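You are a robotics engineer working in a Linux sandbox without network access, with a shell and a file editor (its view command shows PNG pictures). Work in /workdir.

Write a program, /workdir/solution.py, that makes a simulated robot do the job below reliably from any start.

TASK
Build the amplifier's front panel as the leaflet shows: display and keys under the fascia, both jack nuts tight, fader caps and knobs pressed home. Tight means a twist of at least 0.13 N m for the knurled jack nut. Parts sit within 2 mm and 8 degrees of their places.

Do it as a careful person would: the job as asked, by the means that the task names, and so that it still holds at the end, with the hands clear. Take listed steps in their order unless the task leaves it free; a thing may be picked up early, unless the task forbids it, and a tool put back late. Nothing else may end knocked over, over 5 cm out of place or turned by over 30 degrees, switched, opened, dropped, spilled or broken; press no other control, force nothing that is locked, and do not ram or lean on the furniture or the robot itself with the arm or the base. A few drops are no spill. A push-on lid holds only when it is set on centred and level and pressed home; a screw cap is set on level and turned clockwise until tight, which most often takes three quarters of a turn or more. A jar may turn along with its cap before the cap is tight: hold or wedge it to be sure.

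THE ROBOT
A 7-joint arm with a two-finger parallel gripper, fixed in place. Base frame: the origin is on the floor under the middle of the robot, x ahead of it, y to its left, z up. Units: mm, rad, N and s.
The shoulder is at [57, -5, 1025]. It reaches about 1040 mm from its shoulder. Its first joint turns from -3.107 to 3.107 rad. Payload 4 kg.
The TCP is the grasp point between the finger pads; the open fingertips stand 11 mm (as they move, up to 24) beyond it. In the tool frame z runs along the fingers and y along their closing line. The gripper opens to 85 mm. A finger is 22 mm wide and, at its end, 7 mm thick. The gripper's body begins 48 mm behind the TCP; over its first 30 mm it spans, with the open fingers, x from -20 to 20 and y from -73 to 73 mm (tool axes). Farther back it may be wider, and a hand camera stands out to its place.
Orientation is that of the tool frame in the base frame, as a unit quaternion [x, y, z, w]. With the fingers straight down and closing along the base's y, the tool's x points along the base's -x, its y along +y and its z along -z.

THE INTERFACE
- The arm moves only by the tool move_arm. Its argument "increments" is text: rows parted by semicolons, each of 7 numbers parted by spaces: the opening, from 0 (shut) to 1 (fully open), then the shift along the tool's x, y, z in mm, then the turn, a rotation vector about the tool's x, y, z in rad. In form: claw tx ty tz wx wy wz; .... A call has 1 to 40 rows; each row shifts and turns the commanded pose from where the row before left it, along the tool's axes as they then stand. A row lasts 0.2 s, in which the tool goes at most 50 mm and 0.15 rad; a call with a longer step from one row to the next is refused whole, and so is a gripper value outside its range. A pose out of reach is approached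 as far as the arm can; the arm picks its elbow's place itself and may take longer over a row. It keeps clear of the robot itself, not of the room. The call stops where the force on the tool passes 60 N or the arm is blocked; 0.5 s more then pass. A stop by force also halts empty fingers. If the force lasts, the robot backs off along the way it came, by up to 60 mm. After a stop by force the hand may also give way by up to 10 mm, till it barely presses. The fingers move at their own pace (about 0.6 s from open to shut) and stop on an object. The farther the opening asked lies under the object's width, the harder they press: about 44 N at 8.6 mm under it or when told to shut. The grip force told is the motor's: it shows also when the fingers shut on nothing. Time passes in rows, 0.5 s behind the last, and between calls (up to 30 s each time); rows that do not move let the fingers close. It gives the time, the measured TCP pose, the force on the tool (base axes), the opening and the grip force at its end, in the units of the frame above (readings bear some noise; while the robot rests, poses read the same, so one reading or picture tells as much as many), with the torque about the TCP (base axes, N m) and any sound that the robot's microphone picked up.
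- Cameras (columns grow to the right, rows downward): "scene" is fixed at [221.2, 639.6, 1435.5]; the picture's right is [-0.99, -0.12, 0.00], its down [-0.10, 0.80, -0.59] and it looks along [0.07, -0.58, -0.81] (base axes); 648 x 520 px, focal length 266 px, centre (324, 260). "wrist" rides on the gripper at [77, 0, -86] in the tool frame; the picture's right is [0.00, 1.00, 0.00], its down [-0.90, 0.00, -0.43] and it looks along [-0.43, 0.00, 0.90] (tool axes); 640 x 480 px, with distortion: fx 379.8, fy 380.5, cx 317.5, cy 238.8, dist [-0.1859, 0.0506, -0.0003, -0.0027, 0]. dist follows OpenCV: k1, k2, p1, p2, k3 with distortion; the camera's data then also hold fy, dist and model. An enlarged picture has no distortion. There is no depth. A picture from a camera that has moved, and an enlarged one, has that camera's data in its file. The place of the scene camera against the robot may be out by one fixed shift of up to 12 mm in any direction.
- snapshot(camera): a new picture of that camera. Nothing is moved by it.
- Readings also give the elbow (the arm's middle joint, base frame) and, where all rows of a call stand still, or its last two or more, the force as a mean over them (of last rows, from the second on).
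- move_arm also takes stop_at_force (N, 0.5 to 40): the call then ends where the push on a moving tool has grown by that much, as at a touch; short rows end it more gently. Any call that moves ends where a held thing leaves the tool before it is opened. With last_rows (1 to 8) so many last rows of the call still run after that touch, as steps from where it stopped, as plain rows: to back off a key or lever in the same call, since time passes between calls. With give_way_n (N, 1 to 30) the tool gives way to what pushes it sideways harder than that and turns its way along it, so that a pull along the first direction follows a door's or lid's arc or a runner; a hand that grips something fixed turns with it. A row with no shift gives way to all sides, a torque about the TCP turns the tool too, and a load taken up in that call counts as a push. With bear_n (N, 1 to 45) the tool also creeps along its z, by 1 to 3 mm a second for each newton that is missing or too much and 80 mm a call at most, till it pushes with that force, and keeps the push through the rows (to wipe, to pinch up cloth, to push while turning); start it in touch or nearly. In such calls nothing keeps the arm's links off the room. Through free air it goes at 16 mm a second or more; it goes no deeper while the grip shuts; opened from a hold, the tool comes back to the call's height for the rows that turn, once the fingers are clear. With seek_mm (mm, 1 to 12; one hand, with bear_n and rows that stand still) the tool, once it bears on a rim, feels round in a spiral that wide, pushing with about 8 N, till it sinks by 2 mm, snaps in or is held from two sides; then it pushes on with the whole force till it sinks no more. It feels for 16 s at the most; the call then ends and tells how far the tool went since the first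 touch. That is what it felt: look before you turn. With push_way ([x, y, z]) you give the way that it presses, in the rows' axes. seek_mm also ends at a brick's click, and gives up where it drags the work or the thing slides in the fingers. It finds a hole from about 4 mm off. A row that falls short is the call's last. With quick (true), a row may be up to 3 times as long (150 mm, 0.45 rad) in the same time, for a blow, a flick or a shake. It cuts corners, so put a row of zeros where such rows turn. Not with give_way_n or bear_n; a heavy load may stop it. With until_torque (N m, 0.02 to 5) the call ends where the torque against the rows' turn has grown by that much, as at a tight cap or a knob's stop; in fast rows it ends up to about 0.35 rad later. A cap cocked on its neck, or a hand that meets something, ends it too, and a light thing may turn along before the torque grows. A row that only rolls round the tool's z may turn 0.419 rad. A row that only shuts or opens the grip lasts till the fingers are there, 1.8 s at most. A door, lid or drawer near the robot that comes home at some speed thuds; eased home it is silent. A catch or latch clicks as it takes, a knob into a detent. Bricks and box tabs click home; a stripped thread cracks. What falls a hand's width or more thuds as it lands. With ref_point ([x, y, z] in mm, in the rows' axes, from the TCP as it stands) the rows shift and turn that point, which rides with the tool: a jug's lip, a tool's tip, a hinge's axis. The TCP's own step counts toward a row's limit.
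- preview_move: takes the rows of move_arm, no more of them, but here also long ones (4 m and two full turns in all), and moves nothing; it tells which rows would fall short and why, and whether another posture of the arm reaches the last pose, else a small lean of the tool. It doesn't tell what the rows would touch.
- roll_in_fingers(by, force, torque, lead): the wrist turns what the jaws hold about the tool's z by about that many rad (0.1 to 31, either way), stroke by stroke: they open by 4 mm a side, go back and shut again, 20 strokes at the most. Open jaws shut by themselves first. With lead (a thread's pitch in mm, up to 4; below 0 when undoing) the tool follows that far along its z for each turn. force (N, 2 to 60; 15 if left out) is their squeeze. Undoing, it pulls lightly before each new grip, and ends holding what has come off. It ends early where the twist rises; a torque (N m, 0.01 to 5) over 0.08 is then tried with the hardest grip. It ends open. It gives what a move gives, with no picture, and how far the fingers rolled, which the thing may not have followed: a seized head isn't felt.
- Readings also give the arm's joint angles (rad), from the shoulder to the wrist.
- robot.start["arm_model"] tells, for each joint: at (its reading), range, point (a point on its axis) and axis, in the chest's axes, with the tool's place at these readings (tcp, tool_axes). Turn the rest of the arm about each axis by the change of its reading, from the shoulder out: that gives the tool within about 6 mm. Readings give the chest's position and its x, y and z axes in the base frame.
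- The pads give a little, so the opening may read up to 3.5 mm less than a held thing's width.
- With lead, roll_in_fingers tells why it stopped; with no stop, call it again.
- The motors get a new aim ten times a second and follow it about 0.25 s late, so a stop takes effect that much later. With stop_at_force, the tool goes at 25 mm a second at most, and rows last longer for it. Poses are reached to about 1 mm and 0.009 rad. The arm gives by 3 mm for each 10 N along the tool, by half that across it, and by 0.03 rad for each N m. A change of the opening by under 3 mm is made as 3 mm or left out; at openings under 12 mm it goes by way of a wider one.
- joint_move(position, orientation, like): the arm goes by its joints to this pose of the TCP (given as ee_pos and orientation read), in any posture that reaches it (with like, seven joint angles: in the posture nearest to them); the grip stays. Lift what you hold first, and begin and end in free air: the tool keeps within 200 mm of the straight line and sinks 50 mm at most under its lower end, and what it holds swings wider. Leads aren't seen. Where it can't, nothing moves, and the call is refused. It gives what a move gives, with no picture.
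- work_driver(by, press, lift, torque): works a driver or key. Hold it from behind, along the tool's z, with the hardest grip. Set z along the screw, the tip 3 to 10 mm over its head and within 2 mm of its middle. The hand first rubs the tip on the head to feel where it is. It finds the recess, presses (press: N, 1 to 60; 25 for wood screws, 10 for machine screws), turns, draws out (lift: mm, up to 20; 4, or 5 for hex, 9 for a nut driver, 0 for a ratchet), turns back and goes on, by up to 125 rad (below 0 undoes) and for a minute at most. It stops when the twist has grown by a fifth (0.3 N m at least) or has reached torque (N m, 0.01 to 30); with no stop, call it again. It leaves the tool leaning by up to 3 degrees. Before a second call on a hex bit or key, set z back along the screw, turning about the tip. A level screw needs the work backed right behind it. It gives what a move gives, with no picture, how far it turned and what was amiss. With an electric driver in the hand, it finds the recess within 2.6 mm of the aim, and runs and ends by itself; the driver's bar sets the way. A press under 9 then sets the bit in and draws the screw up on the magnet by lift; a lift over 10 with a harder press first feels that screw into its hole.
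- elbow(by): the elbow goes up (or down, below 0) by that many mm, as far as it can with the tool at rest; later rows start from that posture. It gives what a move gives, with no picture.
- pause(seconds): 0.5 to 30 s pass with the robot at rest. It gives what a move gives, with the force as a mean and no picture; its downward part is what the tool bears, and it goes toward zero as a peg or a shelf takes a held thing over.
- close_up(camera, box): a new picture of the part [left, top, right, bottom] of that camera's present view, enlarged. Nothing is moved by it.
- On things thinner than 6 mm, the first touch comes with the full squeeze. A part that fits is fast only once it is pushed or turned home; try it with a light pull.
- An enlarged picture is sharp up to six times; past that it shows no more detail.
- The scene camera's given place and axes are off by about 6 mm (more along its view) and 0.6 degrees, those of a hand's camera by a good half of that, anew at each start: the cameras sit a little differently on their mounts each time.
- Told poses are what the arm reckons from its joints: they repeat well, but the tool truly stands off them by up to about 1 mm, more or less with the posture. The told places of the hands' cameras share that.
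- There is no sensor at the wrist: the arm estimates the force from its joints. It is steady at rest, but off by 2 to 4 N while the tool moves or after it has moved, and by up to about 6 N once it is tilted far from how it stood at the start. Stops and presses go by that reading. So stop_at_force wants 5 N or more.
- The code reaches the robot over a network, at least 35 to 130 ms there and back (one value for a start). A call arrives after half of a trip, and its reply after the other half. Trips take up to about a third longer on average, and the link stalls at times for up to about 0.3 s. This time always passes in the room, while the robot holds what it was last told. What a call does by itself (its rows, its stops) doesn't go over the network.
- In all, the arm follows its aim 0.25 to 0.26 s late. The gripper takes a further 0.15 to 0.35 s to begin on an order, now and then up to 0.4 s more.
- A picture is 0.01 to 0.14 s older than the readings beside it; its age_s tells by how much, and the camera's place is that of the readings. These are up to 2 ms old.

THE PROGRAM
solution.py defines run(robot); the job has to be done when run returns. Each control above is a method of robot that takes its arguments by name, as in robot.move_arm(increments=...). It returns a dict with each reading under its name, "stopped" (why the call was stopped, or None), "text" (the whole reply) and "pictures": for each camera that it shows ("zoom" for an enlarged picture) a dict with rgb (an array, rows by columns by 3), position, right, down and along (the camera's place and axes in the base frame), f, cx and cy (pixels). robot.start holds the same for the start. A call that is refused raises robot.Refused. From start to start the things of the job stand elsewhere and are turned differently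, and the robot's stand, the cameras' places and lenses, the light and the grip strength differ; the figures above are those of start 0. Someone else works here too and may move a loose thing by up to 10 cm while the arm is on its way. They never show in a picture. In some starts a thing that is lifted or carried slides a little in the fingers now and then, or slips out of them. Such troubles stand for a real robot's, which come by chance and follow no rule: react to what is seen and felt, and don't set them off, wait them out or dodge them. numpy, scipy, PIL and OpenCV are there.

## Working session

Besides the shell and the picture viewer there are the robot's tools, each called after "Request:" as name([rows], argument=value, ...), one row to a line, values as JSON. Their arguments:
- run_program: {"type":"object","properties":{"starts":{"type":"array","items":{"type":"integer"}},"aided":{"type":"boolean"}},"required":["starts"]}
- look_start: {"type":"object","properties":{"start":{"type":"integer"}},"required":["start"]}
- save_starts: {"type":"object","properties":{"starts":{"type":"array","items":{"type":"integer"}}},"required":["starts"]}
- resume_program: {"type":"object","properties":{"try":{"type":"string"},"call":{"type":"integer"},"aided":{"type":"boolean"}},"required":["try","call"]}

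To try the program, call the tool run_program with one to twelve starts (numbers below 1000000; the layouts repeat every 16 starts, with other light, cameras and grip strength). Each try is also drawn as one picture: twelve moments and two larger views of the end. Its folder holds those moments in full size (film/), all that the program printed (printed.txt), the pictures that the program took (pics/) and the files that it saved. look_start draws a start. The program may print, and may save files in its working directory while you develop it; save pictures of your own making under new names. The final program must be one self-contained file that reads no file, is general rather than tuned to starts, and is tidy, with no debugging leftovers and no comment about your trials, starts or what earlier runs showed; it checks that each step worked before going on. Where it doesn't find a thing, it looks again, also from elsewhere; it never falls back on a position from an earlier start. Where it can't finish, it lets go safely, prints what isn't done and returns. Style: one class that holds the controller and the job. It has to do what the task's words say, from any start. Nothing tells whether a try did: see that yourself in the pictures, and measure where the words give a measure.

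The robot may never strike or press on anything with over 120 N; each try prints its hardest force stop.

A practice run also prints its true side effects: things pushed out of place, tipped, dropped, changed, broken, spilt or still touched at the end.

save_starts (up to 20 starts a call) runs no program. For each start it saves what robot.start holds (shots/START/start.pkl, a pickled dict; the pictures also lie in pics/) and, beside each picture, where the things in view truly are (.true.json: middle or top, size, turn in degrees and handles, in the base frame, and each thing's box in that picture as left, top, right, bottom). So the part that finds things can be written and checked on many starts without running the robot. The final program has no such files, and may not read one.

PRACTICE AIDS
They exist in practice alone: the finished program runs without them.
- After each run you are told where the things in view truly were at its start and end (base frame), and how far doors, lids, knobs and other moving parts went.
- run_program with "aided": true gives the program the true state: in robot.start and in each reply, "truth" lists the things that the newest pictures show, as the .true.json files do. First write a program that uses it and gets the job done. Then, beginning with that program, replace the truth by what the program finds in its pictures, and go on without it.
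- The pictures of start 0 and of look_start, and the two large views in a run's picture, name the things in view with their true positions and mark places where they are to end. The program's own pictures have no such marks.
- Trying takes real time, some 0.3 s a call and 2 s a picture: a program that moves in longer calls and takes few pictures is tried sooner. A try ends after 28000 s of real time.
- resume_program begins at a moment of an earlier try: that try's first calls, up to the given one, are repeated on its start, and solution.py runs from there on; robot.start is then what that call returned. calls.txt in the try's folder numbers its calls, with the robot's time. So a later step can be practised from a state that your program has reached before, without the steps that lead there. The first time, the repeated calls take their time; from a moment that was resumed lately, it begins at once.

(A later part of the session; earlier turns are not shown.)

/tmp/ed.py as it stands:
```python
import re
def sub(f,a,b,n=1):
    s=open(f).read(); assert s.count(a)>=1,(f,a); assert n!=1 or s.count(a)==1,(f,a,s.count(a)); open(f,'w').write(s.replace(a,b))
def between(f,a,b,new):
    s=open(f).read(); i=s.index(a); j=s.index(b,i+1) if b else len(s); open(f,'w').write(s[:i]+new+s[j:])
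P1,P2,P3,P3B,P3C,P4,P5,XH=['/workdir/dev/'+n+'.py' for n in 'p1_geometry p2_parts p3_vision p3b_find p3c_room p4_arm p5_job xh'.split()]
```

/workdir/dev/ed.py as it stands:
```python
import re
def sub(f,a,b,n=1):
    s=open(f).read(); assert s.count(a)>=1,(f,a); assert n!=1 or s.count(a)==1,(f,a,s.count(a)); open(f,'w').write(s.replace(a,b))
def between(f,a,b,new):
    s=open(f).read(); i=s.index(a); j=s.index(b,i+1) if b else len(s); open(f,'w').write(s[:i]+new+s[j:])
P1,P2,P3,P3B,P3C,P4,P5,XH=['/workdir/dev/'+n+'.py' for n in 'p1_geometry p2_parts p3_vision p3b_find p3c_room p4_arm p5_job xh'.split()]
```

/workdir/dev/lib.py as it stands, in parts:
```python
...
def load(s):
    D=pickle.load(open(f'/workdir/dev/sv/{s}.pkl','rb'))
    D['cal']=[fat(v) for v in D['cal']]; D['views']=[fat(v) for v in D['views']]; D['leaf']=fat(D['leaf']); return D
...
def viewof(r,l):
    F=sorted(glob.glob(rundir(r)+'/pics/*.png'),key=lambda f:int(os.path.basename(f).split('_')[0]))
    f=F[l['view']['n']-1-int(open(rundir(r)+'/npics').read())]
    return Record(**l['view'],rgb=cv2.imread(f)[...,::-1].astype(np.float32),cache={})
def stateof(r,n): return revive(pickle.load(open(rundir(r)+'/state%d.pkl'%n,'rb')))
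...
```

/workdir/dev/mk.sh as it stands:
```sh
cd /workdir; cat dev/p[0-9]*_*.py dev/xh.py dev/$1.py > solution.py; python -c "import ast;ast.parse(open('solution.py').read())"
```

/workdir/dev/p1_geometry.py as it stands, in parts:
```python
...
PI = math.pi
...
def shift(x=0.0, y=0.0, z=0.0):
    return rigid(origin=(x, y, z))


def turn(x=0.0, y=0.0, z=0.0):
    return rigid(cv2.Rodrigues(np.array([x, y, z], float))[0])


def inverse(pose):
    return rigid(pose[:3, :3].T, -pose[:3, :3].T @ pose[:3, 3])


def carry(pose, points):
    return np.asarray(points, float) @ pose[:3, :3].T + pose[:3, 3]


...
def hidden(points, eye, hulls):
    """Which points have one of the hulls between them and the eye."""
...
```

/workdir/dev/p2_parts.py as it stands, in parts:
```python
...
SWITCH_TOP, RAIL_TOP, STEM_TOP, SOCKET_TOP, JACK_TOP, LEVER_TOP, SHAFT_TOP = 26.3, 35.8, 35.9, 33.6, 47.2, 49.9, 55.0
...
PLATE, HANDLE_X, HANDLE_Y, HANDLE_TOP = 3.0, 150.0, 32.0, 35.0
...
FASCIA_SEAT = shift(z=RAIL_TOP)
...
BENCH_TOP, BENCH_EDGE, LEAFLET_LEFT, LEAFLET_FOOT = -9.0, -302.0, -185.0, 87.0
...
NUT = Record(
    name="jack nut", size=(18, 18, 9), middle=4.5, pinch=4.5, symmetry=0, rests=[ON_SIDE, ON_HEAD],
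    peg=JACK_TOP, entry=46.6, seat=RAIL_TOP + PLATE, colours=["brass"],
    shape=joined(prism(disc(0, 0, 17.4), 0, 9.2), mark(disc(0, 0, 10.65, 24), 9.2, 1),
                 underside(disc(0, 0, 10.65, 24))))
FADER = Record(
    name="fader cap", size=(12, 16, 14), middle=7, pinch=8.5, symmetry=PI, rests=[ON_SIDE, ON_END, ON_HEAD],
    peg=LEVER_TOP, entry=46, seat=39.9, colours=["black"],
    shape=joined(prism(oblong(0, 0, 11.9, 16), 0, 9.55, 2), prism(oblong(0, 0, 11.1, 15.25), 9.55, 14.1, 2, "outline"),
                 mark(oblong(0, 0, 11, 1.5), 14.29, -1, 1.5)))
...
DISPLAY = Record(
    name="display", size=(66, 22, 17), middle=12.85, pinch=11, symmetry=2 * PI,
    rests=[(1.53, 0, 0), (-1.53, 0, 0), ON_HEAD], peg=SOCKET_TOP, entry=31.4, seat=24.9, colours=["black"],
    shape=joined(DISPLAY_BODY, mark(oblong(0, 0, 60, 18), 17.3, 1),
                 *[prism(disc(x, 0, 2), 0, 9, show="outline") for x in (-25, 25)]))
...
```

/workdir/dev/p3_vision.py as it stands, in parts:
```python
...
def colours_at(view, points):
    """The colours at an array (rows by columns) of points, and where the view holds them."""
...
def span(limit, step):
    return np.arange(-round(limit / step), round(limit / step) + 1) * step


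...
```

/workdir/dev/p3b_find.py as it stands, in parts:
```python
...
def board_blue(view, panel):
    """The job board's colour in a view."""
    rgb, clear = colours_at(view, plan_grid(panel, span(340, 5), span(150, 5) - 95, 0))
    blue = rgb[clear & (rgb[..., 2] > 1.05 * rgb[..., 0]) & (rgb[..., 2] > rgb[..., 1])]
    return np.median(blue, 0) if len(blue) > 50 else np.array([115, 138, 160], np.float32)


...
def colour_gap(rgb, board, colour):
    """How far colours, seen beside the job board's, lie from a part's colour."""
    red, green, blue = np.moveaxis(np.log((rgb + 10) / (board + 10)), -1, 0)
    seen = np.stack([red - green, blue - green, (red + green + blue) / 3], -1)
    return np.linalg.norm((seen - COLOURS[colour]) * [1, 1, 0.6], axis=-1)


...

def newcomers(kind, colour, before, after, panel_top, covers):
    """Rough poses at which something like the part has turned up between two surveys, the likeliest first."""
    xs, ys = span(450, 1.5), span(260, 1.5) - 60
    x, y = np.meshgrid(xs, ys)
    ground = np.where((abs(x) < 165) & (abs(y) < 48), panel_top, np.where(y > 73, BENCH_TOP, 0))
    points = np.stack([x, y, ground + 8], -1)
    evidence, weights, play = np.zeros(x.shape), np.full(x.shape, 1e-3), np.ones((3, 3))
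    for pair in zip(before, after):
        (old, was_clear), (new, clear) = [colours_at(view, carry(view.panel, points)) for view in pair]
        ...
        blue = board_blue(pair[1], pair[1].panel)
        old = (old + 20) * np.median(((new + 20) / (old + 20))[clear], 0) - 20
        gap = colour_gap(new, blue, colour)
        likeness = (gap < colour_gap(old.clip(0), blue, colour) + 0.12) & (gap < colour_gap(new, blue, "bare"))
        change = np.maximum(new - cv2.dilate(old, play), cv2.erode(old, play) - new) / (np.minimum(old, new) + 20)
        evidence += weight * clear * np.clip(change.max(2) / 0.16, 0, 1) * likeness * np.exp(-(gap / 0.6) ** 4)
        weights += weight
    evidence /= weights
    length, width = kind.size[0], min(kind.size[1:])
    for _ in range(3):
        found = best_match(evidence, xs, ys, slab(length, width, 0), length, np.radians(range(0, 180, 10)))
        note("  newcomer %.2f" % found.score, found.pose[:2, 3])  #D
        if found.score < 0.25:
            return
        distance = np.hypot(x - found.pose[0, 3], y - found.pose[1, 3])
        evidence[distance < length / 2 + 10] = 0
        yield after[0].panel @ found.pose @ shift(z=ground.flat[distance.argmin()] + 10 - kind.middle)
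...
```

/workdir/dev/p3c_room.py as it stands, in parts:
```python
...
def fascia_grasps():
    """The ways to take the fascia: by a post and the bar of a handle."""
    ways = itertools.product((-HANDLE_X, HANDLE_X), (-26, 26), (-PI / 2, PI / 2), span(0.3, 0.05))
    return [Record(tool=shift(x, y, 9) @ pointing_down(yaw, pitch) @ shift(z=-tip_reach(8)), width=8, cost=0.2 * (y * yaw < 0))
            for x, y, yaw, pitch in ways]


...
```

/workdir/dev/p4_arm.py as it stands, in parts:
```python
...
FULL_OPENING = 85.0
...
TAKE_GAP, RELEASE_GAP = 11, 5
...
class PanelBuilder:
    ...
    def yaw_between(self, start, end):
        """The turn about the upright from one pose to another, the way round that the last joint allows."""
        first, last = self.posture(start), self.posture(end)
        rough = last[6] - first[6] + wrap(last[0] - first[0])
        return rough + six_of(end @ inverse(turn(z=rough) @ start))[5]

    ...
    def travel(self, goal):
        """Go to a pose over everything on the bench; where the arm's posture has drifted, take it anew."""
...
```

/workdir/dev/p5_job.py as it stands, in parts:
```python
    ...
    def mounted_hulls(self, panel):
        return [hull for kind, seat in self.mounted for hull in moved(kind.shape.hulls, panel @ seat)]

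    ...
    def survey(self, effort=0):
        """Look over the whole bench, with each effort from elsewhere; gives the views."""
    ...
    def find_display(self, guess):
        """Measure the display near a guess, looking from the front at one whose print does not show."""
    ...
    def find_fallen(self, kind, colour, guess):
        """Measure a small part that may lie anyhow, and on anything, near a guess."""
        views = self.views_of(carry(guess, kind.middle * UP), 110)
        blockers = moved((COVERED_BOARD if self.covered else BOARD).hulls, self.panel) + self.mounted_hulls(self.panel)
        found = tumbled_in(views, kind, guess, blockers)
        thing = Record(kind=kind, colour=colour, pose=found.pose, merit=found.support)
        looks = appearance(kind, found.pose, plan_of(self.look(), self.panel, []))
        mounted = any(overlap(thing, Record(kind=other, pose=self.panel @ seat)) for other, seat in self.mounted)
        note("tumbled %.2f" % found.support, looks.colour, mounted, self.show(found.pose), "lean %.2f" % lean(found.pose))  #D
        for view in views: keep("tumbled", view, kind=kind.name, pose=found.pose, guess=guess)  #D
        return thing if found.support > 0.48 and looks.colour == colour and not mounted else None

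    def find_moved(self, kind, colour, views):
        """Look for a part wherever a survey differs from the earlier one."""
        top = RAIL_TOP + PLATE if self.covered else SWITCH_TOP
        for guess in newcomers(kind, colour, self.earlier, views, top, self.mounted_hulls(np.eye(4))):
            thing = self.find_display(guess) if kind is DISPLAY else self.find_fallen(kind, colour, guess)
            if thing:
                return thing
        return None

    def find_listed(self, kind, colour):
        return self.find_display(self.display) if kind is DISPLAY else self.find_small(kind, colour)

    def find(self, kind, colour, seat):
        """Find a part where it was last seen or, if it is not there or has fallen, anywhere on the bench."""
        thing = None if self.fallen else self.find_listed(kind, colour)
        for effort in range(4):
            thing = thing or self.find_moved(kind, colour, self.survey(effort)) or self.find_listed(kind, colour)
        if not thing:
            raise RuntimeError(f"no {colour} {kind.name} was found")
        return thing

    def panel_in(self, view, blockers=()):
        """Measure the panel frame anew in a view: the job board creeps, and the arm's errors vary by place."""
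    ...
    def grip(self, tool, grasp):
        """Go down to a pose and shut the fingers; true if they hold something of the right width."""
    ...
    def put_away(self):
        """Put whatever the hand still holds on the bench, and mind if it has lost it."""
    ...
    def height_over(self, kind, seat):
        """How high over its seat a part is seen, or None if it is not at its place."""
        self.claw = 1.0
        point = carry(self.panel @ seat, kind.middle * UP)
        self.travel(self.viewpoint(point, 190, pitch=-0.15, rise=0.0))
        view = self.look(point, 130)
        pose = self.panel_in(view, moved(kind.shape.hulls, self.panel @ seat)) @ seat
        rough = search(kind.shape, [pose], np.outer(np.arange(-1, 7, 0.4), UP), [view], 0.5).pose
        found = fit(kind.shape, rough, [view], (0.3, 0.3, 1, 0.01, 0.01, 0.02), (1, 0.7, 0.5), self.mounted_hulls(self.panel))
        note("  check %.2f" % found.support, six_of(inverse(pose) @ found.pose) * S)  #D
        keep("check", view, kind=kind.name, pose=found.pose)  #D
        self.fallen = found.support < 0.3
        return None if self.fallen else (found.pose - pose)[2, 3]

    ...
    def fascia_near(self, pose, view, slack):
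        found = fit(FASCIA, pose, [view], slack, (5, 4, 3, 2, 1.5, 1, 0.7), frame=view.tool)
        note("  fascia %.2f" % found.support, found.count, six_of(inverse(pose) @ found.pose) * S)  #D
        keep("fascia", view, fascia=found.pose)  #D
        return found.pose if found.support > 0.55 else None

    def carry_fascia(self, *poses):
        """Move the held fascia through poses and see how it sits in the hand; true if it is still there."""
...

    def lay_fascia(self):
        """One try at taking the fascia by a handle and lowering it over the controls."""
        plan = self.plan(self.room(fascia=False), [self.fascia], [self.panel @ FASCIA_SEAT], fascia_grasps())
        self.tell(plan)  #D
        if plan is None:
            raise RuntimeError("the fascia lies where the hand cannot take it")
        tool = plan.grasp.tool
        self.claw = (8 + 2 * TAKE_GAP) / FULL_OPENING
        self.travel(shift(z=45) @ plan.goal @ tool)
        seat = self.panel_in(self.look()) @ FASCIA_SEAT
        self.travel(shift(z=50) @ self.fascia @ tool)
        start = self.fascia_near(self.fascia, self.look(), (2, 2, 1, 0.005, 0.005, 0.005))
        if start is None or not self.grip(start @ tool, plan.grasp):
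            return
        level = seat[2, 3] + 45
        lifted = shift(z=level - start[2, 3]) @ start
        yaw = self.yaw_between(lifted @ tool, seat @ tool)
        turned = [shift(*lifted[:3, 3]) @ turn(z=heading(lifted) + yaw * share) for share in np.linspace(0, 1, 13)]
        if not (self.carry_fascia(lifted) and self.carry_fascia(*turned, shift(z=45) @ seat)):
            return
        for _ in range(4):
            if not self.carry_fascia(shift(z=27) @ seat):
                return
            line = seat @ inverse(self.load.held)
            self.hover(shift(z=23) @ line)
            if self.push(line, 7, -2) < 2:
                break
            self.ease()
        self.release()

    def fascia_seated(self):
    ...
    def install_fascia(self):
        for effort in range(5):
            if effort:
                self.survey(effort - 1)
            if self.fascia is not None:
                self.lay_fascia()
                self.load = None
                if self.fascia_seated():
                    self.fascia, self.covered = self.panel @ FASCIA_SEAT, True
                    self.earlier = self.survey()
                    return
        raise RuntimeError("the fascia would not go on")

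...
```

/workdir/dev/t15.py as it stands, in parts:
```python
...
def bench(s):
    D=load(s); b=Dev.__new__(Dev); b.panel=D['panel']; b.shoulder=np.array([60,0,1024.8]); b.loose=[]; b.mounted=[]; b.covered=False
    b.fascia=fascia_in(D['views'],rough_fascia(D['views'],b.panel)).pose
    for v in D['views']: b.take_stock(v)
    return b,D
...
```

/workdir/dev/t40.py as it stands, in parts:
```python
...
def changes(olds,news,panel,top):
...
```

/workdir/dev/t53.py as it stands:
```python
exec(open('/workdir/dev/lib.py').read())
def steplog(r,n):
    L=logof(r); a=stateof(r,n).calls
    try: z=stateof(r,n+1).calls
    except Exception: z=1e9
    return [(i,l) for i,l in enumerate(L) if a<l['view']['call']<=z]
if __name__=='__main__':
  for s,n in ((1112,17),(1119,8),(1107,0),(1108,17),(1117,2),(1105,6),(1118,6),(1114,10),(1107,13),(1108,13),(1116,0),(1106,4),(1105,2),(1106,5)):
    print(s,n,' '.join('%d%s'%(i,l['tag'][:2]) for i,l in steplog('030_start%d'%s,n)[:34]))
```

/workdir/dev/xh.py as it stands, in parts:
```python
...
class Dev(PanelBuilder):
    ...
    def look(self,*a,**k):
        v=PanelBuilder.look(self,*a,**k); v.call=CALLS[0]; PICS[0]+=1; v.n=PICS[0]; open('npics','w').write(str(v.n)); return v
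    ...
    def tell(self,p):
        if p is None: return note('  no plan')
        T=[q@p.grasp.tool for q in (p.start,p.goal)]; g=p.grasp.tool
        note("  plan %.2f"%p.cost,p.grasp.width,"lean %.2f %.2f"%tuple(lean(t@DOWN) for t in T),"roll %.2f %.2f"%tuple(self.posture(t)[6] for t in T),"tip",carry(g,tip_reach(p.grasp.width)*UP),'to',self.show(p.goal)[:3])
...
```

```bash
cd /workdir; cat > /tmp/e.py <<'E'
exec(open('/workdir/dev/ed.py').read())
sub(P5,"        return thing if found.support > 0.48 and looks.colour == colour and not mounted else None",
"        likely = found.support > (0.52 if looks.match > 0.2 else 0.65)\n        return thing if likely and looks.colour == colour and not mounted else None")
between(P5,"    def find_moved(self","    def find_listed",'''    def find_moved(self, kind, colour, seat, views):
        """Look for a part wherever a survey differs from the earlier one, and for a fallen one on its peg too."""
        top = RAIL_TOP + PLATE if self.covered else SWITCH_TOP
        guesses = list(newcomers(kind, colour, self.earlier, views, top, self.mounted_hulls(np.eye(4))))
        for guess in guesses + [self.panel @ seat @ shift(z=8)] * self.fallen:
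            thing = self.find_display(guess) if kind is DISPLAY else self.find_fallen(kind, colour, guess)
            if thing:
                return thing
        return None

''')
sub(P5,"self.find_moved(kind, colour, self.survey(effort))","self.find_moved(kind, colour, seat, self.survey(effort))")
sub(P5,"        self.fallen = found.support < 0.3\n","        self.fallen = bool(found.support < 0.3)\n")
between(P3B,"def newcomers(","    length, width = kind.size[0], min",'''def changes(colour, points, before, after, panel, covers):
    """How much points of the panel frame have taken on a colour from one view to another, and how well both show them.

    panel is the frame that the points had in the first view.
    """
    (old, was_clear), (new, clear) = colours_at(before, carry(panel, points)), colours_at(after, carry(after.panel, points))
    eye, blue = carry(inverse(after.panel), after.camera[:3, 3]), board_blue(after, after.panel)
    clear &= was_clear
    weight = clear * (300 / np.linalg.norm(points - eye, axis=2)) ** 4 + 1e-4
    clear[clear] = ~hidden(points[clear], eye, covers)
    old = (old + 20) * np.median(((new + 20) / (old + 20))[clear], 0) - 20
    gap, play = colour_gap(new, blue, colour), np.ones((3, 3))
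    likeness = (gap < colour_gap(old.clip(0), blue, colour) + 0.12) & (gap < colour_gap(new, blue, "bare"))
    change = np.maximum(new - cv2.dilate(old, play), cv2.erode(old, play) - new) / (np.minimum(old, new) + 20)
    return clear * np.clip(change.max(2) / 0.16, 0, 1) * likeness * np.exp(-(gap / 0.6) ** 4), weight


def newcomers(kind, colour, before, after, panel_top, covers):
    """Rough poses at which something like the part has turned up between two surveys, the likeliest first."""
    xs, ys = span(450, 1.5), span(260, 1.5) - 60
    x, y = np.meshgrid(xs, ys)
    ground = np.where((abs(x) < 165) & (abs(y) < 48), panel_top, np.where(y > 73, BENCH_TOP, 0))
    points = np.stack([x, y, ground + 8], -1)
    evidence = np.ones(x.shape)
    # What was there before has either crept along with the job board or stayed with the bench.
    for frames in (before, after):
        shares, weights = zip(*[changes(colour, points, old, new, frame.panel, covers)
                                for old, new, frame in zip(before, after, frames)])
        evidence = np.minimum(evidence, np.average(shares, 0, weights))
''')
between(P5,"    def lay_fascia(self","        level = seat[2, 3] + 45",'''    def plan_fascia(self):
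        """The way to take the fascia to its seat or, if it leans too much for that, flatter down in front of it."""
        room = self.room(fascia=False)
        for goal in [FASCIA_SEAT] + [shift(0, -130, 45 * roll) @ turn(x=roll) for roll in np.arange(0, 0.8, 0.1)]:
            plan = self.plan(room, [self.fascia], [self.panel @ goal], fascia_grasps())
            self.tell(plan)  #D
            if plan:
                return plan, goal is FASCIA_SEAT
        raise RuntimeError("the fascia lies where the hand cannot take it")

    def lay_fascia(self):
        """One try at taking the fascia by a handle and lowering it over the controls."""
        plan, direct = self.plan_fascia()
        tool = plan.grasp.tool
        self.claw = (8 + 2 * TAKE_GAP) / FULL_OPENING
        self.travel(shift(z=45) @ plan.goal @ tool)
        seat = self.panel_in(self.look()) @ FASCIA_SEAT
        self.travel(shift(z=50) @ self.fascia @ tool)
        start = self.fascia_near(self.fascia, self.look(), (2, 2, 1, 0.005, 0.005, 0.005))
        if start is None or not self.grip(start @ tool, plan.grasp):
            return
''')
sub(P5,'''        yaw = self.yaw_between(lifted @ tool, seat @ tool)
''','''        if not direct:
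            self.carry_fascia(lifted, shift(z=level - plan.goal[2, 3]) @ plan.goal)
            return
        yaw = self.yaw_between(lifted @ tool, seat @ tool)
''')
sub(P5,'''                self.lay_fascia()
                self.load = None
                if self.fascia_seated():
                    self.fascia, self.covered = self.panel @ FASCIA_SEAT, True
''','''                self.lay_fascia()
                self.put_away()
                if self.fascia_seated():
                    self.fascia, self.covered, self.fallen = self.panel @ FASCIA_SEAT, True, False
''')
sub(P3C,"(-PI / 2, PI / 2), span(0.3, 0.05))","(-PI / 2, PI / 2), span(0.7, 0.05))")
E
python /tmp/e.py
cat > dev/t56.py <<'E'
exec(open('/workdir/dev/t53.py').read().split("if __name__")[0])
for s in (1105,1118):
    b=stateof('030_start%d'%s,6); b.fascia,room=pickle.load(open('/tmp/f%d.pkl'%s,'rb')); print(b.plan_fascia()[1])
for s,n,k,c in ((1107,8,NUT,'brass'),(1108,13,FADER,'black'),(1114,8,NUT,'brass'),(1107,9,FADER,'black'),(1110,9,FADER,'black'),(1104,8,NUT,'brass')):
    r='030_start%d'%s; b=stateof(r,n); E=[viewof(r,l) for _,l in steplog(r,6) if l['tag']=='survey'][-7:]; V=[viewof(r,l) for _,l in steplog(r,n) if l['tag']=='survey'][:7]
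    t=time.time(); print(s,n); list(newcomers(k,c,E,V,RAIL_TOP+PLATE,b.mounted_hulls(np.eye(4)))); print('%.1fs'%(time.time()-t))
E
python dev/t56.py
```

```text
  no plan
  plan 0.95 8 lean 0.65 0.05 roll 2.00 0.63 tip [150. -26.   9.] to [  -0. -130.    0.]
False
  no plan
  plan 0.99 8 lean 0.64 0.10 roll 1.82 0.54 tip [150. -26.   9.] to [  -0. -130.    0.]
False
1107 8
  newcomer 0.46 [-115.5  -31.5]
  newcomer 0.46 [114. -27.]
  newcomer 0.10 [-28.5 -22.5]
5.3s
1108 13
  newcomer 0.29 [-19.5  22.5]
  newcomer 0.24 [36.  16.5]
7.0s
1114 8
  newcomer 0.66 [-117.  -109.5]
  newcomer 0.28 [-126.  -21.]
  newcomer 0.14 [-199.5  181.5]
6.4s
1107 9
  newcomer 0.21 [ 282. -282.]
4.8s
1110 9
  newcomer 0.30 [ 292.5 -195. ]
  newcomer 0.25 [  58.5 -223.5]
  newcomer 0.22 [ 301.5 -271.5]
4.8s
1104 8
  newcomer 0.55 [-210.   -97.5]
  newcomer 0.30 [-277.5  126. ]
  newcomer 0.28 [ 376.5 -292.5]
6.1s
```

```bash
cd /workdir; sh dev/mk.sh xf; python -c "import solution"; OMP_NUM_THREADS=1 timeout 200 python dev/t52.py 5 1
```

```text
1059 key cap 185,-96 [3.1 0.  0. ] [10.5 w17 gap11 lean 0.79 0.70 -> -148,-220 /95] [5.6 w14 gap11 lean 0.70 0.96 -> 216,-203 /0] ON 0.2 20s/leg
```

Request:
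run_program(starts=[1105,1106,1107,1108,1109,1110,1111,1113,1114,1117,1118,1119], aided=true)

```text
start 1105: the program ran to its end; ended at 1902 s after 1149 calls; force stops 0; side effects: none; picture: runs/032_start1105/film.png
truly, at the start (base frame, mm): fascia plate middle [544.0, 237.0, 766.0], turned -40.0 degrees; display module middle [291.0, 271.0, 752.0], turned 126.0 degrees; key cap middle [402.0, 551.0, 758.0], turned -45.0 degrees; key cap middle [440.0, 519.0, 758.0], turned -40.0 degrees; key cap middle [466.0, 498.0, 758.0], turned -21.0 degrees; key cap middle [386.0, 492.0, 758.0], turned -45.0 degrees; key cap middle [434.0, 465.0, 758.0], turned -169.0 degrees; knurled jack nut middle [320.0, 437.0, 753.0], turned -40.0 degrees; knurled jack nut middle [379.0, 387.0, 753.0], turned 72.0 degrees; fader cap middle [386.0, 254.0, 756.0], turned 59.0 degrees; fader cap middle [428.0, 214.0, 756.0], turned -23.0 degrees; fader cap middle [483.0, 164.0, 756.0], turned -36.0 degrees; fader cap middle [525.0, 129.0, 756.0], turned -44.0 degrees; fader cap middle [568.0, 94.0, 756.0], turned -40.0 degrees; tone knob middle [765.0, 151.0, 758.0], turned -40.0 degrees; tone knob middle [785.0, 97.0, 758.0], turned 142.0 degrees
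truly, at the end (base frame, mm): fascia plate middle [628.0, 337.0, 802.0], turned -40.0 degrees; display module middle [585.0, 401.0, 783.0], turned -40.0 degrees; key cap middle [547.0, 433.0, 787.0], turned -130.0 degrees; key cap middle [551.0, 373.0, 787.0], turned -130.0 degrees; key cap middle [571.0, 356.0, 787.0], turned -130.0 degrees; key cap middle [591.0, 340.0, 787.0], turned -130.0 degrees; key cap middle [611.0, 323.0, 787.0], turned 140.0 degrees; knurled jack nut middle [525.0, 395.0, 792.0], turned -81.0 degrees; knurled jack nut middle [703.0, 246.0, 792.0], turned 71.0 degrees; fader cap middle [639.0, 352.0, 796.0], turned -40.0 degrees; fader cap middle [654.0, 333.0, 796.0], turned -40.0 degrees; fader cap middle [677.0, 323.0, 796.0], turned -40.0 degrees; fader cap middle [700.0, 313.0, 796.0], turned -40.0 degrees; fader cap middle [625.0, 373.0, 796.0], turned -40.0 degrees; tone knob middle [634.0, 304.0, 799.0], turned -39.0 degrees; tone knob middle [657.0, 285.0, 799.0], turned 117.0 degrees
The front panel is built.

start 1106: the program ran to its end; ended at 2050 s after 1197 calls; force stops 0; side effects: none; picture: runs/032_start1106/film.png
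truly, at the start (base frame, mm): fascia plate middle [312.0, 455.0, 766.0], turned 2.0 degrees; display module middle [-50.0, 437.0, 753.0], turned 45.0 degrees; key cap middle [-3.0, 594.0, 758.0], turned -3.0 degrees; key cap middle [47.0, 596.0, 758.0], turned 2.0 degrees; key cap middle [97.0, 598.0, 758.0], turned 7.0 degrees; key cap middle [24.0, 540.0, 758.0], turned -3.0 degrees; key cap middle [74.0, 542.0, 758.0], turned 2.0 degrees; knurled jack nut middle [12.0, 455.0, 753.0], turned 2.0 degrees; knurled jack nut middle [69.0, 445.0, 753.0], turned 61.0 degrees; fader cap middle [220.0, 361.0, 756.0], turned -16.0 degrees; fader cap middle [260.0, 358.0, 756.0], turned 2.0 degrees; fader cap middle [303.0, 365.0, 756.0], turned -86.0 degrees; fader cap middle [370.0, 362.0, 756.0], turned -2.0 degrees; fader cap middle [425.0, 364.0, 756.0], turned 2.0 degrees; tone knob middle [534.0, 537.0, 758.0], turned 2.0 degrees; tone knob middle [600.0, 520.0, 758.0], turned 2.0 degrees
truly, at the end (base frame, mm): fascia plate middle [307.0, 587.0, 802.0], turned 2.0 degrees; display module middle [233.0, 605.0, 783.0], turned 2.0 degrees; key cap middle [183.0, 604.0, 787.0], turned 2.0 degrees; key cap middle [226.0, 561.0, 787.0], turned -178.0 degrees; key cap middle [252.0, 562.0, 787.0], turned 2.0 degrees; key cap middle [278.0, 563.0, 787.0], turned -88.0 degrees; key cap middle [304.0, 564.0, 787.0], turned -88.0 degrees; knurled jack nut middle [424.0, 568.0, 792.0], turned 2.0 degrees; knurled jack nut middle [192.0, 560.0, 792.0], turned 33.0 degrees; fader cap middle [377.0, 617.0, 796.0], turned 2.0 degrees; fader cap middle [306.0, 604.0, 796.0], turned 2.0 degrees; fader cap middle [330.0, 600.0, 796.0], turned -178.0 degrees; fader cap middle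 [354.0, 608.0, 796.0], turned 2.0 degrees; fader cap middle [281.0, 611.0, 796.0], turned 2.0 degrees; tone knob middle [334.0, 565.0, 799.0], turned 18.0 degrees; tone knob middle [364.0, 566.0, 799.0], turned -13.0 degrees
The front panel is built.

start 1107: the program ran to its end; ended at 1805 s after 1021 calls; force stops 0; side effects: none; picture: runs/032_start1107/film.png
truly, at the start (base frame, mm): fascia plate middle [607.0, 174.0, 766.0], turned -44.0 degrees; fader cap middle [501.0, 144.0, 756.0], turned -44.0 degrees; fader cap middle [531.0, 118.0, 756.0], turned -104.0 degrees; fader cap middle [581.0, 67.0, 756.0], turned -48.0 degrees; fader cap middle [620.0, 29.0, 756.0], turned -44.0 degrees; tone knob middle [821.0, 72.0, 758.0], turned -44.0 degrees; tone knob middle [854.0, 12.0, 758.0], turned -44.0 degrees; tone knob middle [776.0, 4.0, 758.0], turned -44.0 degrees; volume knob middle [889.0, 89.0, 759.0], turned 102.0 degrees
truly, at the end (base frame, mm): fascia plate middle [697.0, 268.0, 802.0], turned -44.0 degrees; display module middle [660.0, 335.0, 783.0], turned -44.0 degrees; key cap middle [623.0, 369.0, 787.0], turned -44.0 degrees; key cap middle [623.0, 309.0, 787.0], turned 47.0 degrees; key cap middle [642.0, 291.0, 787.0], turned -44.0 degrees; key cap middle [661.0, 273.0, 787.0], turned -133.0 degrees; key cap middle [679.0, 255.0, 787.0], turned -134.0 degrees; knurled jack nut middle [599.0, 332.0, 792.0], turned 84.0 degrees; knurled jack nut middle [766.0, 171.0, 792.0], turned -114.0 degrees; fader cap middle [709.0, 281.0, 796.0], turned -43.0 degrees; fader cap middle [745.0, 249.0, 796.0], turned -44.0 degrees; fader cap middle [723.0, 261.0, 796.0], turned 136.0 degrees; fader cap middle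 [768.0, 238.0, 796.0], turned 136.0 degrees; fader cap middle [698.0, 304.0, 796.0], turned -43.0 degrees; tone knob middle [701.0, 234.0, 799.0], turned -44.0 degrees; tone knob middle [723.0, 213.0, 799.0], turned -59.0 degrees
failed: the volume knob lies where the hand cannot take it
The front panel is built.

start 1108: the program ran to its end; ended at 2418 s after 1420 calls; force stops 0; side effects: none; picture: runs/032_start1108/film.png
truly, at the start (base frame, mm): fascia plate middle [581.0, 187.0, 766.0], turned -47.0 degrees; display module middle [370.0, 185.0, 747.0], turned -39.0 degrees; key cap middle [480.0, 517.0, 758.0], turned -52.0 degrees; key cap middle [514.0, 480.0, 758.0], turned -47.0 degrees; key cap middle [548.0, 443.0, 758.0], turned -42.0 degrees; key cap middle [457.0, 461.0, 758.0], turned -52.0 degrees; key cap middle [492.0, 406.0, 758.0], turned 148.0 degrees; knurled jack nut middle [385.0, 414.0, 753.0], turned -47.0 degrees; knurled jack nut middle [429.0, 367.0, 753.0], turned -47.0 degrees; fader cap middle [436.0, 203.0, 756.0], turned -51.0 degrees; fader cap middle [474.0, 163.0, 756.0], turned -47.0 degrees; fader cap middle [511.0, 123.0, 756.0], turned -43.0 degrees; fader cap middle [548.0, 82.0, 756.0], turned -51.0 degrees; fader cap middle [566.0, 48.0, 756.0], turned -157.0 degrees; tone knob middle [789.0, 73.0, 758.0], turned -47.0 degrees; tone knob middle [830.0, -2.0, 758.0], turned 22.0 degrees
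truly, at the end (base frame, mm): fascia plate middle [676.0, 276.0, 802.0], turned -47.0 degrees; display module middle [643.0, 345.0, 783.0], turned -47.0 degrees; key cap middle [609.0, 382.0, 787.0], turned -137.0 degrees; key cap middle [605.0, 321.0, 787.0], turned -47.0 degrees; key cap middle [623.0, 302.0, 787.0], turned -48.0 degrees; key cap middle [640.0, 283.0, 787.0], turned 132.0 degrees; key cap middle [658.0, 264.0, 787.0], turned 42.0 degrees; knurled jack nut middle [582.0, 346.0, 792.0], turned -83.0 degrees; knurled jack nut middle [739.0, 176.0, 792.0], turned -90.0 degrees; fader cap middle [679.0, 312.0, 796.0], turned -47.0 degrees; fader cap middle [689.0, 289.0, 796.0], turned -48.0 degrees; fader cap middle [702.0, 268.0, 796.0], turned 132.0 degrees; fader cap middle [723.0, 255.0, 796.0], turned -47.0 degrees; fader cap middle [745.0, 243.0, 796.0], turned 132.0 degrees; tone knob middle [678.0, 242.0, 799.0], turned -46.0 degrees; tone knob middle [699.0, 220.0, 799.0], turned 114.0 degrees
The front panel is built.

start 1109: the program ran to its end; ended at 495 s after 318 calls; force stops 0; side effects: none; picture: runs/032_start1109/film.png
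truly, at the start (base frame, mm): fascia plate middle [529.0, 132.0, 766.0], turned -51.0 degrees; display module middle [383.0, 434.0, 758.0], turned 31.0 degrees; key cap middle [448.0, 466.0, 758.0], turned -56.0 degrees; key cap middle [480.0, 428.0, 758.0], turned -51.0 degrees; key cap middle [512.0, 389.0, 758.0], turned -46.0 degrees; key cap middle [422.0, 412.0, 758.0], turned -56.0 degrees; key cap middle [453.0, 373.0, 758.0], turned -51.0 degrees; knurled jack nut middle [346.0, 370.0, 753.0], turned -51.0 degrees; knurled jack nut middle [380.0, 334.0, 753.0], turned 22.0 degrees; fader cap middle [386.0, 156.0, 756.0], turned -55.0 degrees; fader cap middle [421.0, 114.0, 756.0], turned -51.0 degrees; fader cap middle [456.0, 71.0, 756.0], turned -47.0 degrees; fader cap middle [491.0, 29.0, 756.0], turned -55.0 degrees; fader cap middle [519.0, 5.0, 756.0], turned 154.0 degrees; tone knob middle [730.0, 5.0, 758.0], turned -51.0 degrees; tone knob middle [756.0, -57.0, 758.0], turned -51.0 degrees
truly, at the end (base frame, mm): fascia plate middle [558.0, 157.0, 786.0], turned -51.0 degrees; display module middle [600.0, 285.0, 783.0], turned -51.0 degrees; key cap middle [568.0, 324.0, 787.0], turned -141.0 degrees; key cap middle [561.0, 264.0, 787.0], turned -50.0 degrees; key cap middle [577.0, 244.0, 787.0], turned -50.0 degrees; key cap middle [594.0, 223.0, 787.0], turned -140.0 degrees; key cap middle [610.0, 203.0, 787.0], turned -141.0 degrees; knurled jack nut middle [347.0, 370.0, 753.0], turned -51.0 degrees; knurled jack nut middle [380.0, 334.0, 753.0], turned 22.0 degrees; fader cap middle [386.0, 156.0, 756.0], turned -55.0 degrees; fader cap middle [421.0, 114.0, 756.0], turned -51.0 degrees; fader cap middle [456.0, 71.0, 756.0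], turned -47.0 degrees; fader cap middle [491.0, 29.0, 756.0], turned -55.0 degrees; fader cap middle [519.0, 5.0, 756.0], turned 154.0 degrees; tone knob middle [730.0, 6.0, 758.0], turned -51.0 degrees; tone knob middle [756.0, -57.0, 758.0], turned -51.0 degrees
Stopped: the fascia would not go on. Not done: fascia, nut 1, nut 2, fader cap 1, fader cap 2, fader cap 3, fader cap 4, fader cap 5, blue tone knob, green tone knob, red tone knob, volume knob.

start 1110: the program ran to its end; ended at 1862 s after 1138 calls; force stops 0; side effects: none; picture: runs/032_start1110/film.png
truly, at the start (base frame, mm): fascia plate middle [318.0, 400.0, 766.0], turned -6.0 degrees; display module middle [108.0, 304.0, 758.0], turned -156.0 degrees; key cap middle [27.0, 583.0, 758.0], turned -11.0 degrees; key cap middle [76.0, 578.0, 758.0], turned -6.0 degrees; key cap middle [126.0, 572.0, 758.0], turned -1.0 degrees; key cap middle [45.0, 526.0, 758.0], turned -11.0 degrees; key cap middle [79.0, 517.0, 758.0], turned 81.0 degrees; knurled jack nut middle [21.0, 443.0, 753.0], turned -6.0 degrees; knurled jack nut middle [86.0, 436.0, 753.0], turned -6.0 degrees; fader cap middle [198.0, 317.0, 756.0], turned -10.0 degrees; fader cap middle [253.0, 311.0, 756.0], turned -6.0 degrees; fader cap middle [307.0, 305.0, 756.0], turned -2.0 degrees; fader cap middle [362.0, 299.0, 756.0], turned -10.0 degrees; fader cap middle [417.0, 293.0, 756.0], turned -6.0 degrees; tone knob middle [550.0, 449.0, 758.0], turned -6.0 degrees; tone knob middle [605.0, 429.0, 758.0], turned 80.0 degrees
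truly, at the end (base frame, mm): fascia plate middle [332.0, 529.0, 802.0], turned -6.0 degrees; display module middle [262.0, 559.0, 783.0], turned -6.0 degrees; key cap middle [212.0, 565.0, 787.0], turned -96.0 degrees; key cap middle [249.0, 516.0, 787.0], turned -6.0 degrees; key cap middle [275.0, 513.0, 787.0], turned -6.0 degrees; key cap middle [301.0, 511.0, 787.0], turned 173.0 degrees; key cap middle [326.0, 508.0, 787.0], turned -6.0 degrees; knurled jack nut middle [446.0, 495.0, 792.0], turned -92.0 degrees; knurled jack nut middle [215.0, 520.0, 792.0], turned -35.0 degrees; fader cap middle [311.0, 558.0, 796.0], turned -6.0 degrees; fader cap middle [406.0, 549.0, 796.0], turned -6.0 degrees; fader cap middle [334.0, 547.0, 796.0], turned -6.0 degrees; fader cap middle [382.0, 544.0, 796.0], turned 174.0 degrees; fader cap middle [357.0, 540.0, 796.0], turned -6.0 degrees; tone knob middle [356.0, 504.0, 799.0], turned 9.0 degrees; tone knob middle [386.0, 501.0, 799.0], turned 60.0 degrees
The front panel is built.

start 1111: the program ran to its end; ended at 2014 s after 1165 calls; force stops 0; side effects: none; picture: runs/032_start1111/film.png
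truly, at the start (base frame, mm): fascia plate middle [564.0, 163.0, 766.0], turned -42.0 degrees; display module middle [358.0, 157.0, 753.0], turned -70.0 degrees; key cap middle [432.0, 481.0, 758.0], turned -47.0 degrees; key cap middle [469.0, 448.0, 758.0], turned -42.0 degrees; key cap middle [507.0, 415.0, 758.0], turned -37.0 degrees; key cap middle [414.0, 424.0, 758.0], turned -47.0 degrees; key cap middle [451.0, 391.0, 758.0], turned -42.0 degrees; knurled jack nut middle [346.0, 370.0, 753.0], turned -42.0 degrees; knurled jack nut middle [377.0, 337.0, 753.0], turned -75.0 degrees; fader cap middle [433.0, 156.0, 756.0], turned -116.0 degrees; fader cap middle [483.0, 128.0, 756.0], turned 128.0 degrees; fader cap middle [500.0, 92.0, 756.0], turned -38.0 degrees; fader cap middle [542.0, 56.0, 756.0], turned -46.0 degrees; fader cap middle [589.0, 34.0, 756.0], turned -41.0 degrees; tone knob middle [782.0, 70.0, 758.0], turned -42.0 degrees; tone knob middle [817.0, 12.0, 758.0], turned -42.0 degrees
truly, at the end (base frame, mm): fascia plate middle [651.0, 261.0, 802.0], turned -42.0 degrees; display module middle [610.0, 326.0, 783.0], turned -42.0 degrees; key cap middle [573.0, 360.0, 787.0], turned -132.0 degrees; key cap middle [575.0, 299.0, 787.0], turned -42.0 degrees; key cap middle [594.0, 282.0, 787.0], turned -42.0 degrees; key cap middle [614.0, 264.0, 787.0], turned -132.0 degrees; key cap middle [633.0, 247.0, 787.0], turned -132.0 degrees; knurled jack nut middle [550.0, 322.0, 792.0], turned -73.0 degrees; knurled jack nut middle [723.0, 167.0, 792.0], turned 143.0 degrees; fader cap middle [723.0, 235.0, 796.0], turned 138.0 degrees; fader cap middle [649.0, 297.0, 796.0], turned -41.0 degrees; fader cap middle [662.0, 275.0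, 796.0], turned -42.0 degrees; fader cap middle [699.0, 245.0, 796.0], turned -41.0 degrees; fader cap middle [677.0, 255.0, 796.0], turned -42.0 degrees; tone knob middle [656.0, 227.0, 799.0], turned -26.0 degrees; tone knob middle [678.0, 207.0, 799.0], turned -57.0 degrees
The front panel is built.

start 1113: the program ran to its end; ended at 1477 s after 902 calls; force stops 0; side effects: none; picture: runs/032_start1113/film.png
truly, at the start (base frame, mm): fascia plate middle [622.0, 138.0, 766.0], turned -47.0 degrees; display module middle [403.0, 172.0, 753.0], turned 29.0 degrees; key cap middle [518.0, 467.0, 758.0], turned -52.0 degrees; key cap middle [552.0, 430.0, 758.0], turned -47.0 degrees; key cap middle [606.0, 396.0, 758.0], turned 82.0 degrees; key cap middle [505.0, 419.0, 758.0], turned -163.0 degrees; key cap middle [551.0, 378.0, 758.0], turned 51.0 degrees; knurled jack nut middle [421.0, 343.0, 753.0], turned -171.0 degrees; knurled jack nut middle [468.0, 316.0, 753.0], turned -47.0 degrees; fader cap middle [480.0, 177.0, 756.0], turned 132.0 degrees; fader cap middle [510.0, 143.0, 756.0], turned -74.0 degrees; fader cap middle [554.0, 94.0, 756.0], turned -20.0 degrees; fader cap middle [591.0, 33.0, 756.0], turned -51.0 degrees; fader cap middle [629.0, -7.0, 756.0], turned -47.0 degrees; tone knob middle [831.0, 26.0, 758.0], turned -47.0 degrees; tone knob middle [861.0, -35.0, 758.0], turned -47.0 degrees
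truly, at the end (base frame, mm): fascia plate middle [718.0, 228.0, 802.0], turned -47.0 degrees; display module middle [682.0, 297.0, 783.0], turned -47.0 degrees; key cap middle [648.0, 333.0, 787.0], turned 134.0 degrees; key cap middle [645.0, 272.0, 787.0], turned -46.0 degrees; key cap middle [663.0, 253.0, 787.0], turned -46.0 degrees; key cap middle [680.0, 235.0, 787.0], turned 133.0 degrees; key cap middle [698.0, 216.0, 787.0], turned -46.0 degrees; knurled jack nut middle [781.0, 129.0, 792.0], turned 132.0 degrees; knurled jack nut middle [621.0, 297.0, 792.0], turned -76.0 degrees; fader cap middle [719.0, 264.0, 796.0], turned 134.0 degrees; fader cap middle [729.0, 241.0, 796.0], turned 133.0 degrees; fader cap middle [764.0, 208.0, 796.0], turned -46.0 degrees; fader cap middle [599.0, 108.0, 756.0], turned 13.0 degrees; fader cap middle [742.0, 220.0, 796.0], turned -46.0 degrees; tone knob middle [831.0, 26.0, 758.0], turned -47.0 degrees; tone knob middle [861.0, -34.0, 758.0], turned -47.0 degrees
Stopped: 8433 is not a number from 0 to 640. Not done: fader cap 5, blue tone knob, green tone knob, red tone knob, volume knob.

start 1114: the program ran to its end; ended at 1426 s after 919 calls; force stops 0; side effects: none; picture: runs/032_start1114/film.png
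truly, at the start (base frame, mm): fascia plate middle [373.0, -329.0, 766.0], turned -96.0 degrees; display module middle [376.0, -7.0, 758.0], turned 99.0 degrees; key cap middle [555.0, -37.0, 758.0], turned -101.0 degrees; key cap middle [550.0, -86.0, 758.0], turned -96.0 degrees; key cap middle [544.0, -136.0, 758.0], turned -91.0 degrees; key cap middle [498.0, -56.0, 758.0], turned -101.0 degrees; key cap middle [501.0, -108.0, 758.0], turned -7.0 degrees; knurled jack nut middle [415.0, -32.0, 753.0], turned -96.0 degrees; knurled jack nut middle [408.0, -96.0, 753.0], turned -96.0 degrees; fader cap middle [290.0, -209.0, 756.0], turned -100.0 degrees; fader cap middle [284.0, -264.0, 756.0], turned -96.0 degrees; fader cap middle [278.0, -319.0, 756.0], turned -92.0 degrees; fader cap middle [272.0, -373.0, 756.0], turned -100.0 degrees; fader cap middle [267.0, -428.0, 756.0], turned -96.0 degrees; tone knob middle [423.0, -561.0, 758.0], turned -96.0 degrees; tone knob middle [347.0, -551.0, 758.0], turned -99.0 degrees
truly, at the end (base frame, mm): fascia plate middle [502.0, -343.0, 805.0], turned -96.0 degrees; display module middle [532.0, -272.0, 783.0], turned -96.0 degrees; key cap middle [537.0, -222.0, 787.0], turned 173.0 degrees; key cap middle [489.0, -259.0, 787.0], turned 84.0 degrees; key cap middle [513.0, -242.0, 781.0], turned -119.0 degrees; key cap middle [484.0, -311.0, 787.0], turned 173.0 degrees; key cap middle [481.0, -336.0, 787.0], turned 84.0 degrees; knurled jack nut middle [415.0, -32.0, 753.0], turned -96.0 degrees; knurled jack nut middle [408.0, -96.0, 753.0], turned -96.0 degrees; fader cap middle [290.0, -209.0, 756.0], turned -100.0 degrees; fader cap middle [284.0, -264.0, 756.0], turned -96.0 degrees; fader cap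 middle [278.0, -319.0, 756.0], turned -92.0 degrees; fader cap middle [273.0, -373.0, 756.0], turned -100.0 degrees; fader cap middle [267.0, -428.0, 756.0], turned -96.0 degrees; tone knob middle [423.0, -561.0, 758.0], turned -96.0 degrees; tone knob middle [396.0, -623.0, 758.0], turned -96.0 degrees
failed: the key cap lies where the hand cannot take it
Stopped: the fascia would not go on. Not done: fascia, nut 1, nut 2, fader cap 1, fader cap 2, fader cap 3, fader cap 4, fader cap 5, blue tone knob, green tone knob, red tone knob, volume knob.

start 1117: the program ran to its end; ended at 3350 s after 2703 calls; force stops 0; side effects: none; picture: runs/032_start1117/film.png
truly, at the start (base frame, mm): fascia plate middle [540.0, 156.0, 766.0], turned -49.0 degrees; display module middle [263.0, 257.0, 752.0], turned -120.0 degrees; key cap middle [451.0, 489.0, 758.0], turned -54.0 degrees; key cap middle [484.0, 451.0, 758.0], turned -49.0 degrees; key cap middle [517.0, 413.0, 758.0], turned -44.0 degrees; key cap middle [426.0, 434.0, 758.0], turned -54.0 degrees; key cap middle [459.0, 397.0, 758.0], turned -49.0 degrees; knurled jack nut middle [352.0, 378.0, 753.0], turned 153.0 degrees; knurled jack nut middle [394.0, 341.0, 753.0], turned -49.0 degrees; fader cap middle [396.0, 178.0, 756.0], turned -53.0 degrees; fader cap middle [432.0, 136.0, 756.0], turned -49.0 degrees; fader cap middle [468.0, 94.0, 756.0], turned -45.0 degrees; fader cap middle [485.0, 45.0, 756.0], turned 47.0 degrees; fader cap middle [540.0, 11.0, 756.0], turned -49.0 degrees; tone knob middle [743.0, 35.0, 758.0], turned -49.0 degrees; tone knob middle [746.0, -24.0, 758.0], turned 84.0 degrees
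truly, at the end (base frame, mm): fascia plate middle [641.0, 242.0, 802.0], turned -49.0 degrees; display module middle [609.0, 312.0, 783.0], turned -49.0 degrees; key cap middle [576.0, 350.0, 787.0], turned -136.0 degrees; key cap middle [570.0, 290.0, 787.0], turned -49.0 degrees; key cap middle [587.0, 270.0, 787.0], turned -49.0 degrees; key cap middle [604.0, 250.0, 787.0], turned -140.0 degrees; key cap middle [621.0, 231.0, 787.0], turned -139.0 degrees; knurled jack nut middle [700.0, 140.0, 792.0], turned 81.0 degrees; knurled jack nut middle [548.0, 315.0, 792.0], turned -75.0 degrees; fader cap middle [653.0, 254.0, 796.0], turned -49.0 degrees; fader cap middle [708.0, 207.0, 796.0], turned -49.0 degrees; fader cap middle [665.0, 233.0, 796.0], turned -49.0 degrees; fader cap middle [686.0, 219.0, 796.0], turned -49.0 degrees; fader cap middle [644.0, 278.0, 796.0], turned -49.0 degrees; tone knob middle [641.0, 208.0, 799.0], turned -49.0 degrees; tone knob middle [660.0, 185.0, 799.0], turned 69.0 degrees
failed: the volume knob would not go on
The front panel is built.

start 1118: the program ran to its end; ended at 3299 s after 1734 calls; force stops 0; side effects: panel display on the floor; picture: runs/032_start1118/film.png
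truly, at the start (base frame, mm): fascia plate middle [574.0, 240.0, 766.0], turned -45.0 degrees; display module middle [305.0, 324.0, 754.0], turned 67.0 degrees; key cap middle [478.0, 572.0, 758.0], turned -125.0 degrees; key cap middle [496.0, 530.0, 758.0], turned -45.0 degrees; key cap middle [531.0, 495.0, 758.0], turned -40.0 degrees; key cap middle [455.0, 512.0, 758.0], turned 82.0 degrees; key cap middle [475.0, 473.0, 758.0], turned -45.0 degrees; knurled jack nut middle [369.0, 459.0, 753.0], turned -45.0 degrees; knurled jack nut middle [434.0, 418.0, 753.0], turned -86.0 degrees; fader cap middle [439.0, 260.0, 756.0], turned -48.0 degrees; fader cap middle [465.0, 242.0, 756.0], turned -79.0 degrees; fader cap middle [507.0, 173.0, 756.0], turned -41.0 degrees; fader cap middle [546.0, 134.0, 756.0], turned -49.0 degrees; fader cap middle [578.0, 111.0, 756.0], turned 36.0 degrees; tone knob middle [787.0, 135.0, 758.0], turned -45.0 degrees; tone knob middle [827.0, 63.0, 758.0], turned 7.0 degrees
truly, at the end (base frame, mm): fascia plate middle [667.0, 333.0, 802.0], turned -45.0 degrees; key cap middle [594.0, 436.0, 787.0], turned -135.0 degrees; key cap middle [593.0, 375.0, 787.0], turned -45.0 degrees; key cap middle [612.0, 356.0, 787.0], turned -135.0 degrees; key cap middle [630.0, 338.0, 787.0], turned -45.0 degrees; key cap middle [649.0, 320.0, 787.0], turned -135.0 degrees; knurled jack nut middle [569.0, 399.0, 792.0], turned -72.0 degrees; knurled jack nut middle [734.0, 235.0, 792.0], turned -141.0 degrees; fader cap middle [667.0, 369.0, 796.0], turned -45.0 degrees; fader cap middle [737.0, 303.0, 796.0], turned 135.0 degrees; fader cap middle [714.0, 314.0, 796.0], turned -45.0 degrees; fader cap middle [692.0, 326.0, 796.0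], turned -45.0 degrees; fader cap middle [679.0, 346.0, 796.0], turned -44.0 degrees; tone knob middle [670.0, 299.0, 799.0], turned -44.0 degrees; tone knob middle [691.0, 278.0, 799.0], turned 1.0 degrees; tone knob middle [713.0, 257.0, 799.0], turned -59.0 degrees
failed: the display would not go on
The front panel is built.

start 1119: the program ran to its end; ended at 2893 s after 2204 calls; force stops 0; side effects: none; picture: runs/032_start1119/film.png
truly, at the start (base frame, mm): fascia plate middle [414.0, -176.0, 766.0], turned -86.0 degrees; display module middle [442.0, 177.0, 753.0], turned -110.0 degrees; key cap middle [541.0, 144.0, 758.0], turned -91.0 degrees; key cap middle [544.0, 94.0, 758.0], turned -86.0 degrees; key cap middle [548.0, 45.0, 758.0], turned -81.0 degrees; key cap middle [488.0, 115.0, 758.0], turned -91.0 degrees; key cap middle [492.0, 65.0, 758.0], turned -86.0 degrees; knurled jack nut middle [391.0, 138.0, 753.0], turned 21.0 degrees; knurled jack nut middle [398.0, 47.0, 753.0], turned 87.0 degrees; fader cap middle [315.0, -47.0, 756.0], turned 175.0 degrees; fader cap middle [331.0, -108.0, 756.0], turned 33.0 degrees; fader cap middle [328.0, -168.0, 756.0], turned -61.0 degrees; fader cap middle [331.0, -223.0, 756.0], turned 155.0 degrees; fader cap middle [342.0, -276.0, 756.0], turned 86.0 degrees; tone knob middle [506.0, -395.0, 758.0], turned -86.0 degrees; tone knob middle [491.0, -461.0, 758.0], turned -86.0 degrees
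truly, at the end (base frame, mm): fascia plate middle [545.0, -167.0, 802.0], turned -85.0 degrees; display module middle [561.0, -92.0, 783.0], turned -85.0 degrees; key cap middle [557.0, -42.0, 787.0], turned -175.0 degrees; key cap middle [516.0, -87.0, 787.0], turned -85.0 degrees; key cap middle [519.0, -113.0, 787.0], turned -85.0 degrees; key cap middle [521.0, -139.0, 787.0], turned -176.0 degrees; key cap middle [523.0, -165.0, 787.0], turned -175.0 degrees; knurled jack nut middle [532.0, -285.0, 792.0], turned -76.0 degrees; knurled jack nut middle [514.0, -53.0, 792.0], turned 60.0 degrees; fader cap middle [563.0, -165.0, 796.0], turned 95.0 degrees; fader cap middle [560.0, -189.0, 796.0], turned -85.0 degrees; fader cap middle [569.0, -212.0, 796.0], turned -85.0 degrees; fader cap middle [579.0, -236.0, 796.0], turned 95.0 degrees; fader cap middle [569.0, -140.0, 796.0], turned 95.0 degrees; tone knob middle [525.0, -195.0, 799.0], turned -71.0 degrees; tone knob middle [528.0, -225.0, 799.0], turned -101.0 degrees
failed: the volume knob would not go on
The front panel is built.
```

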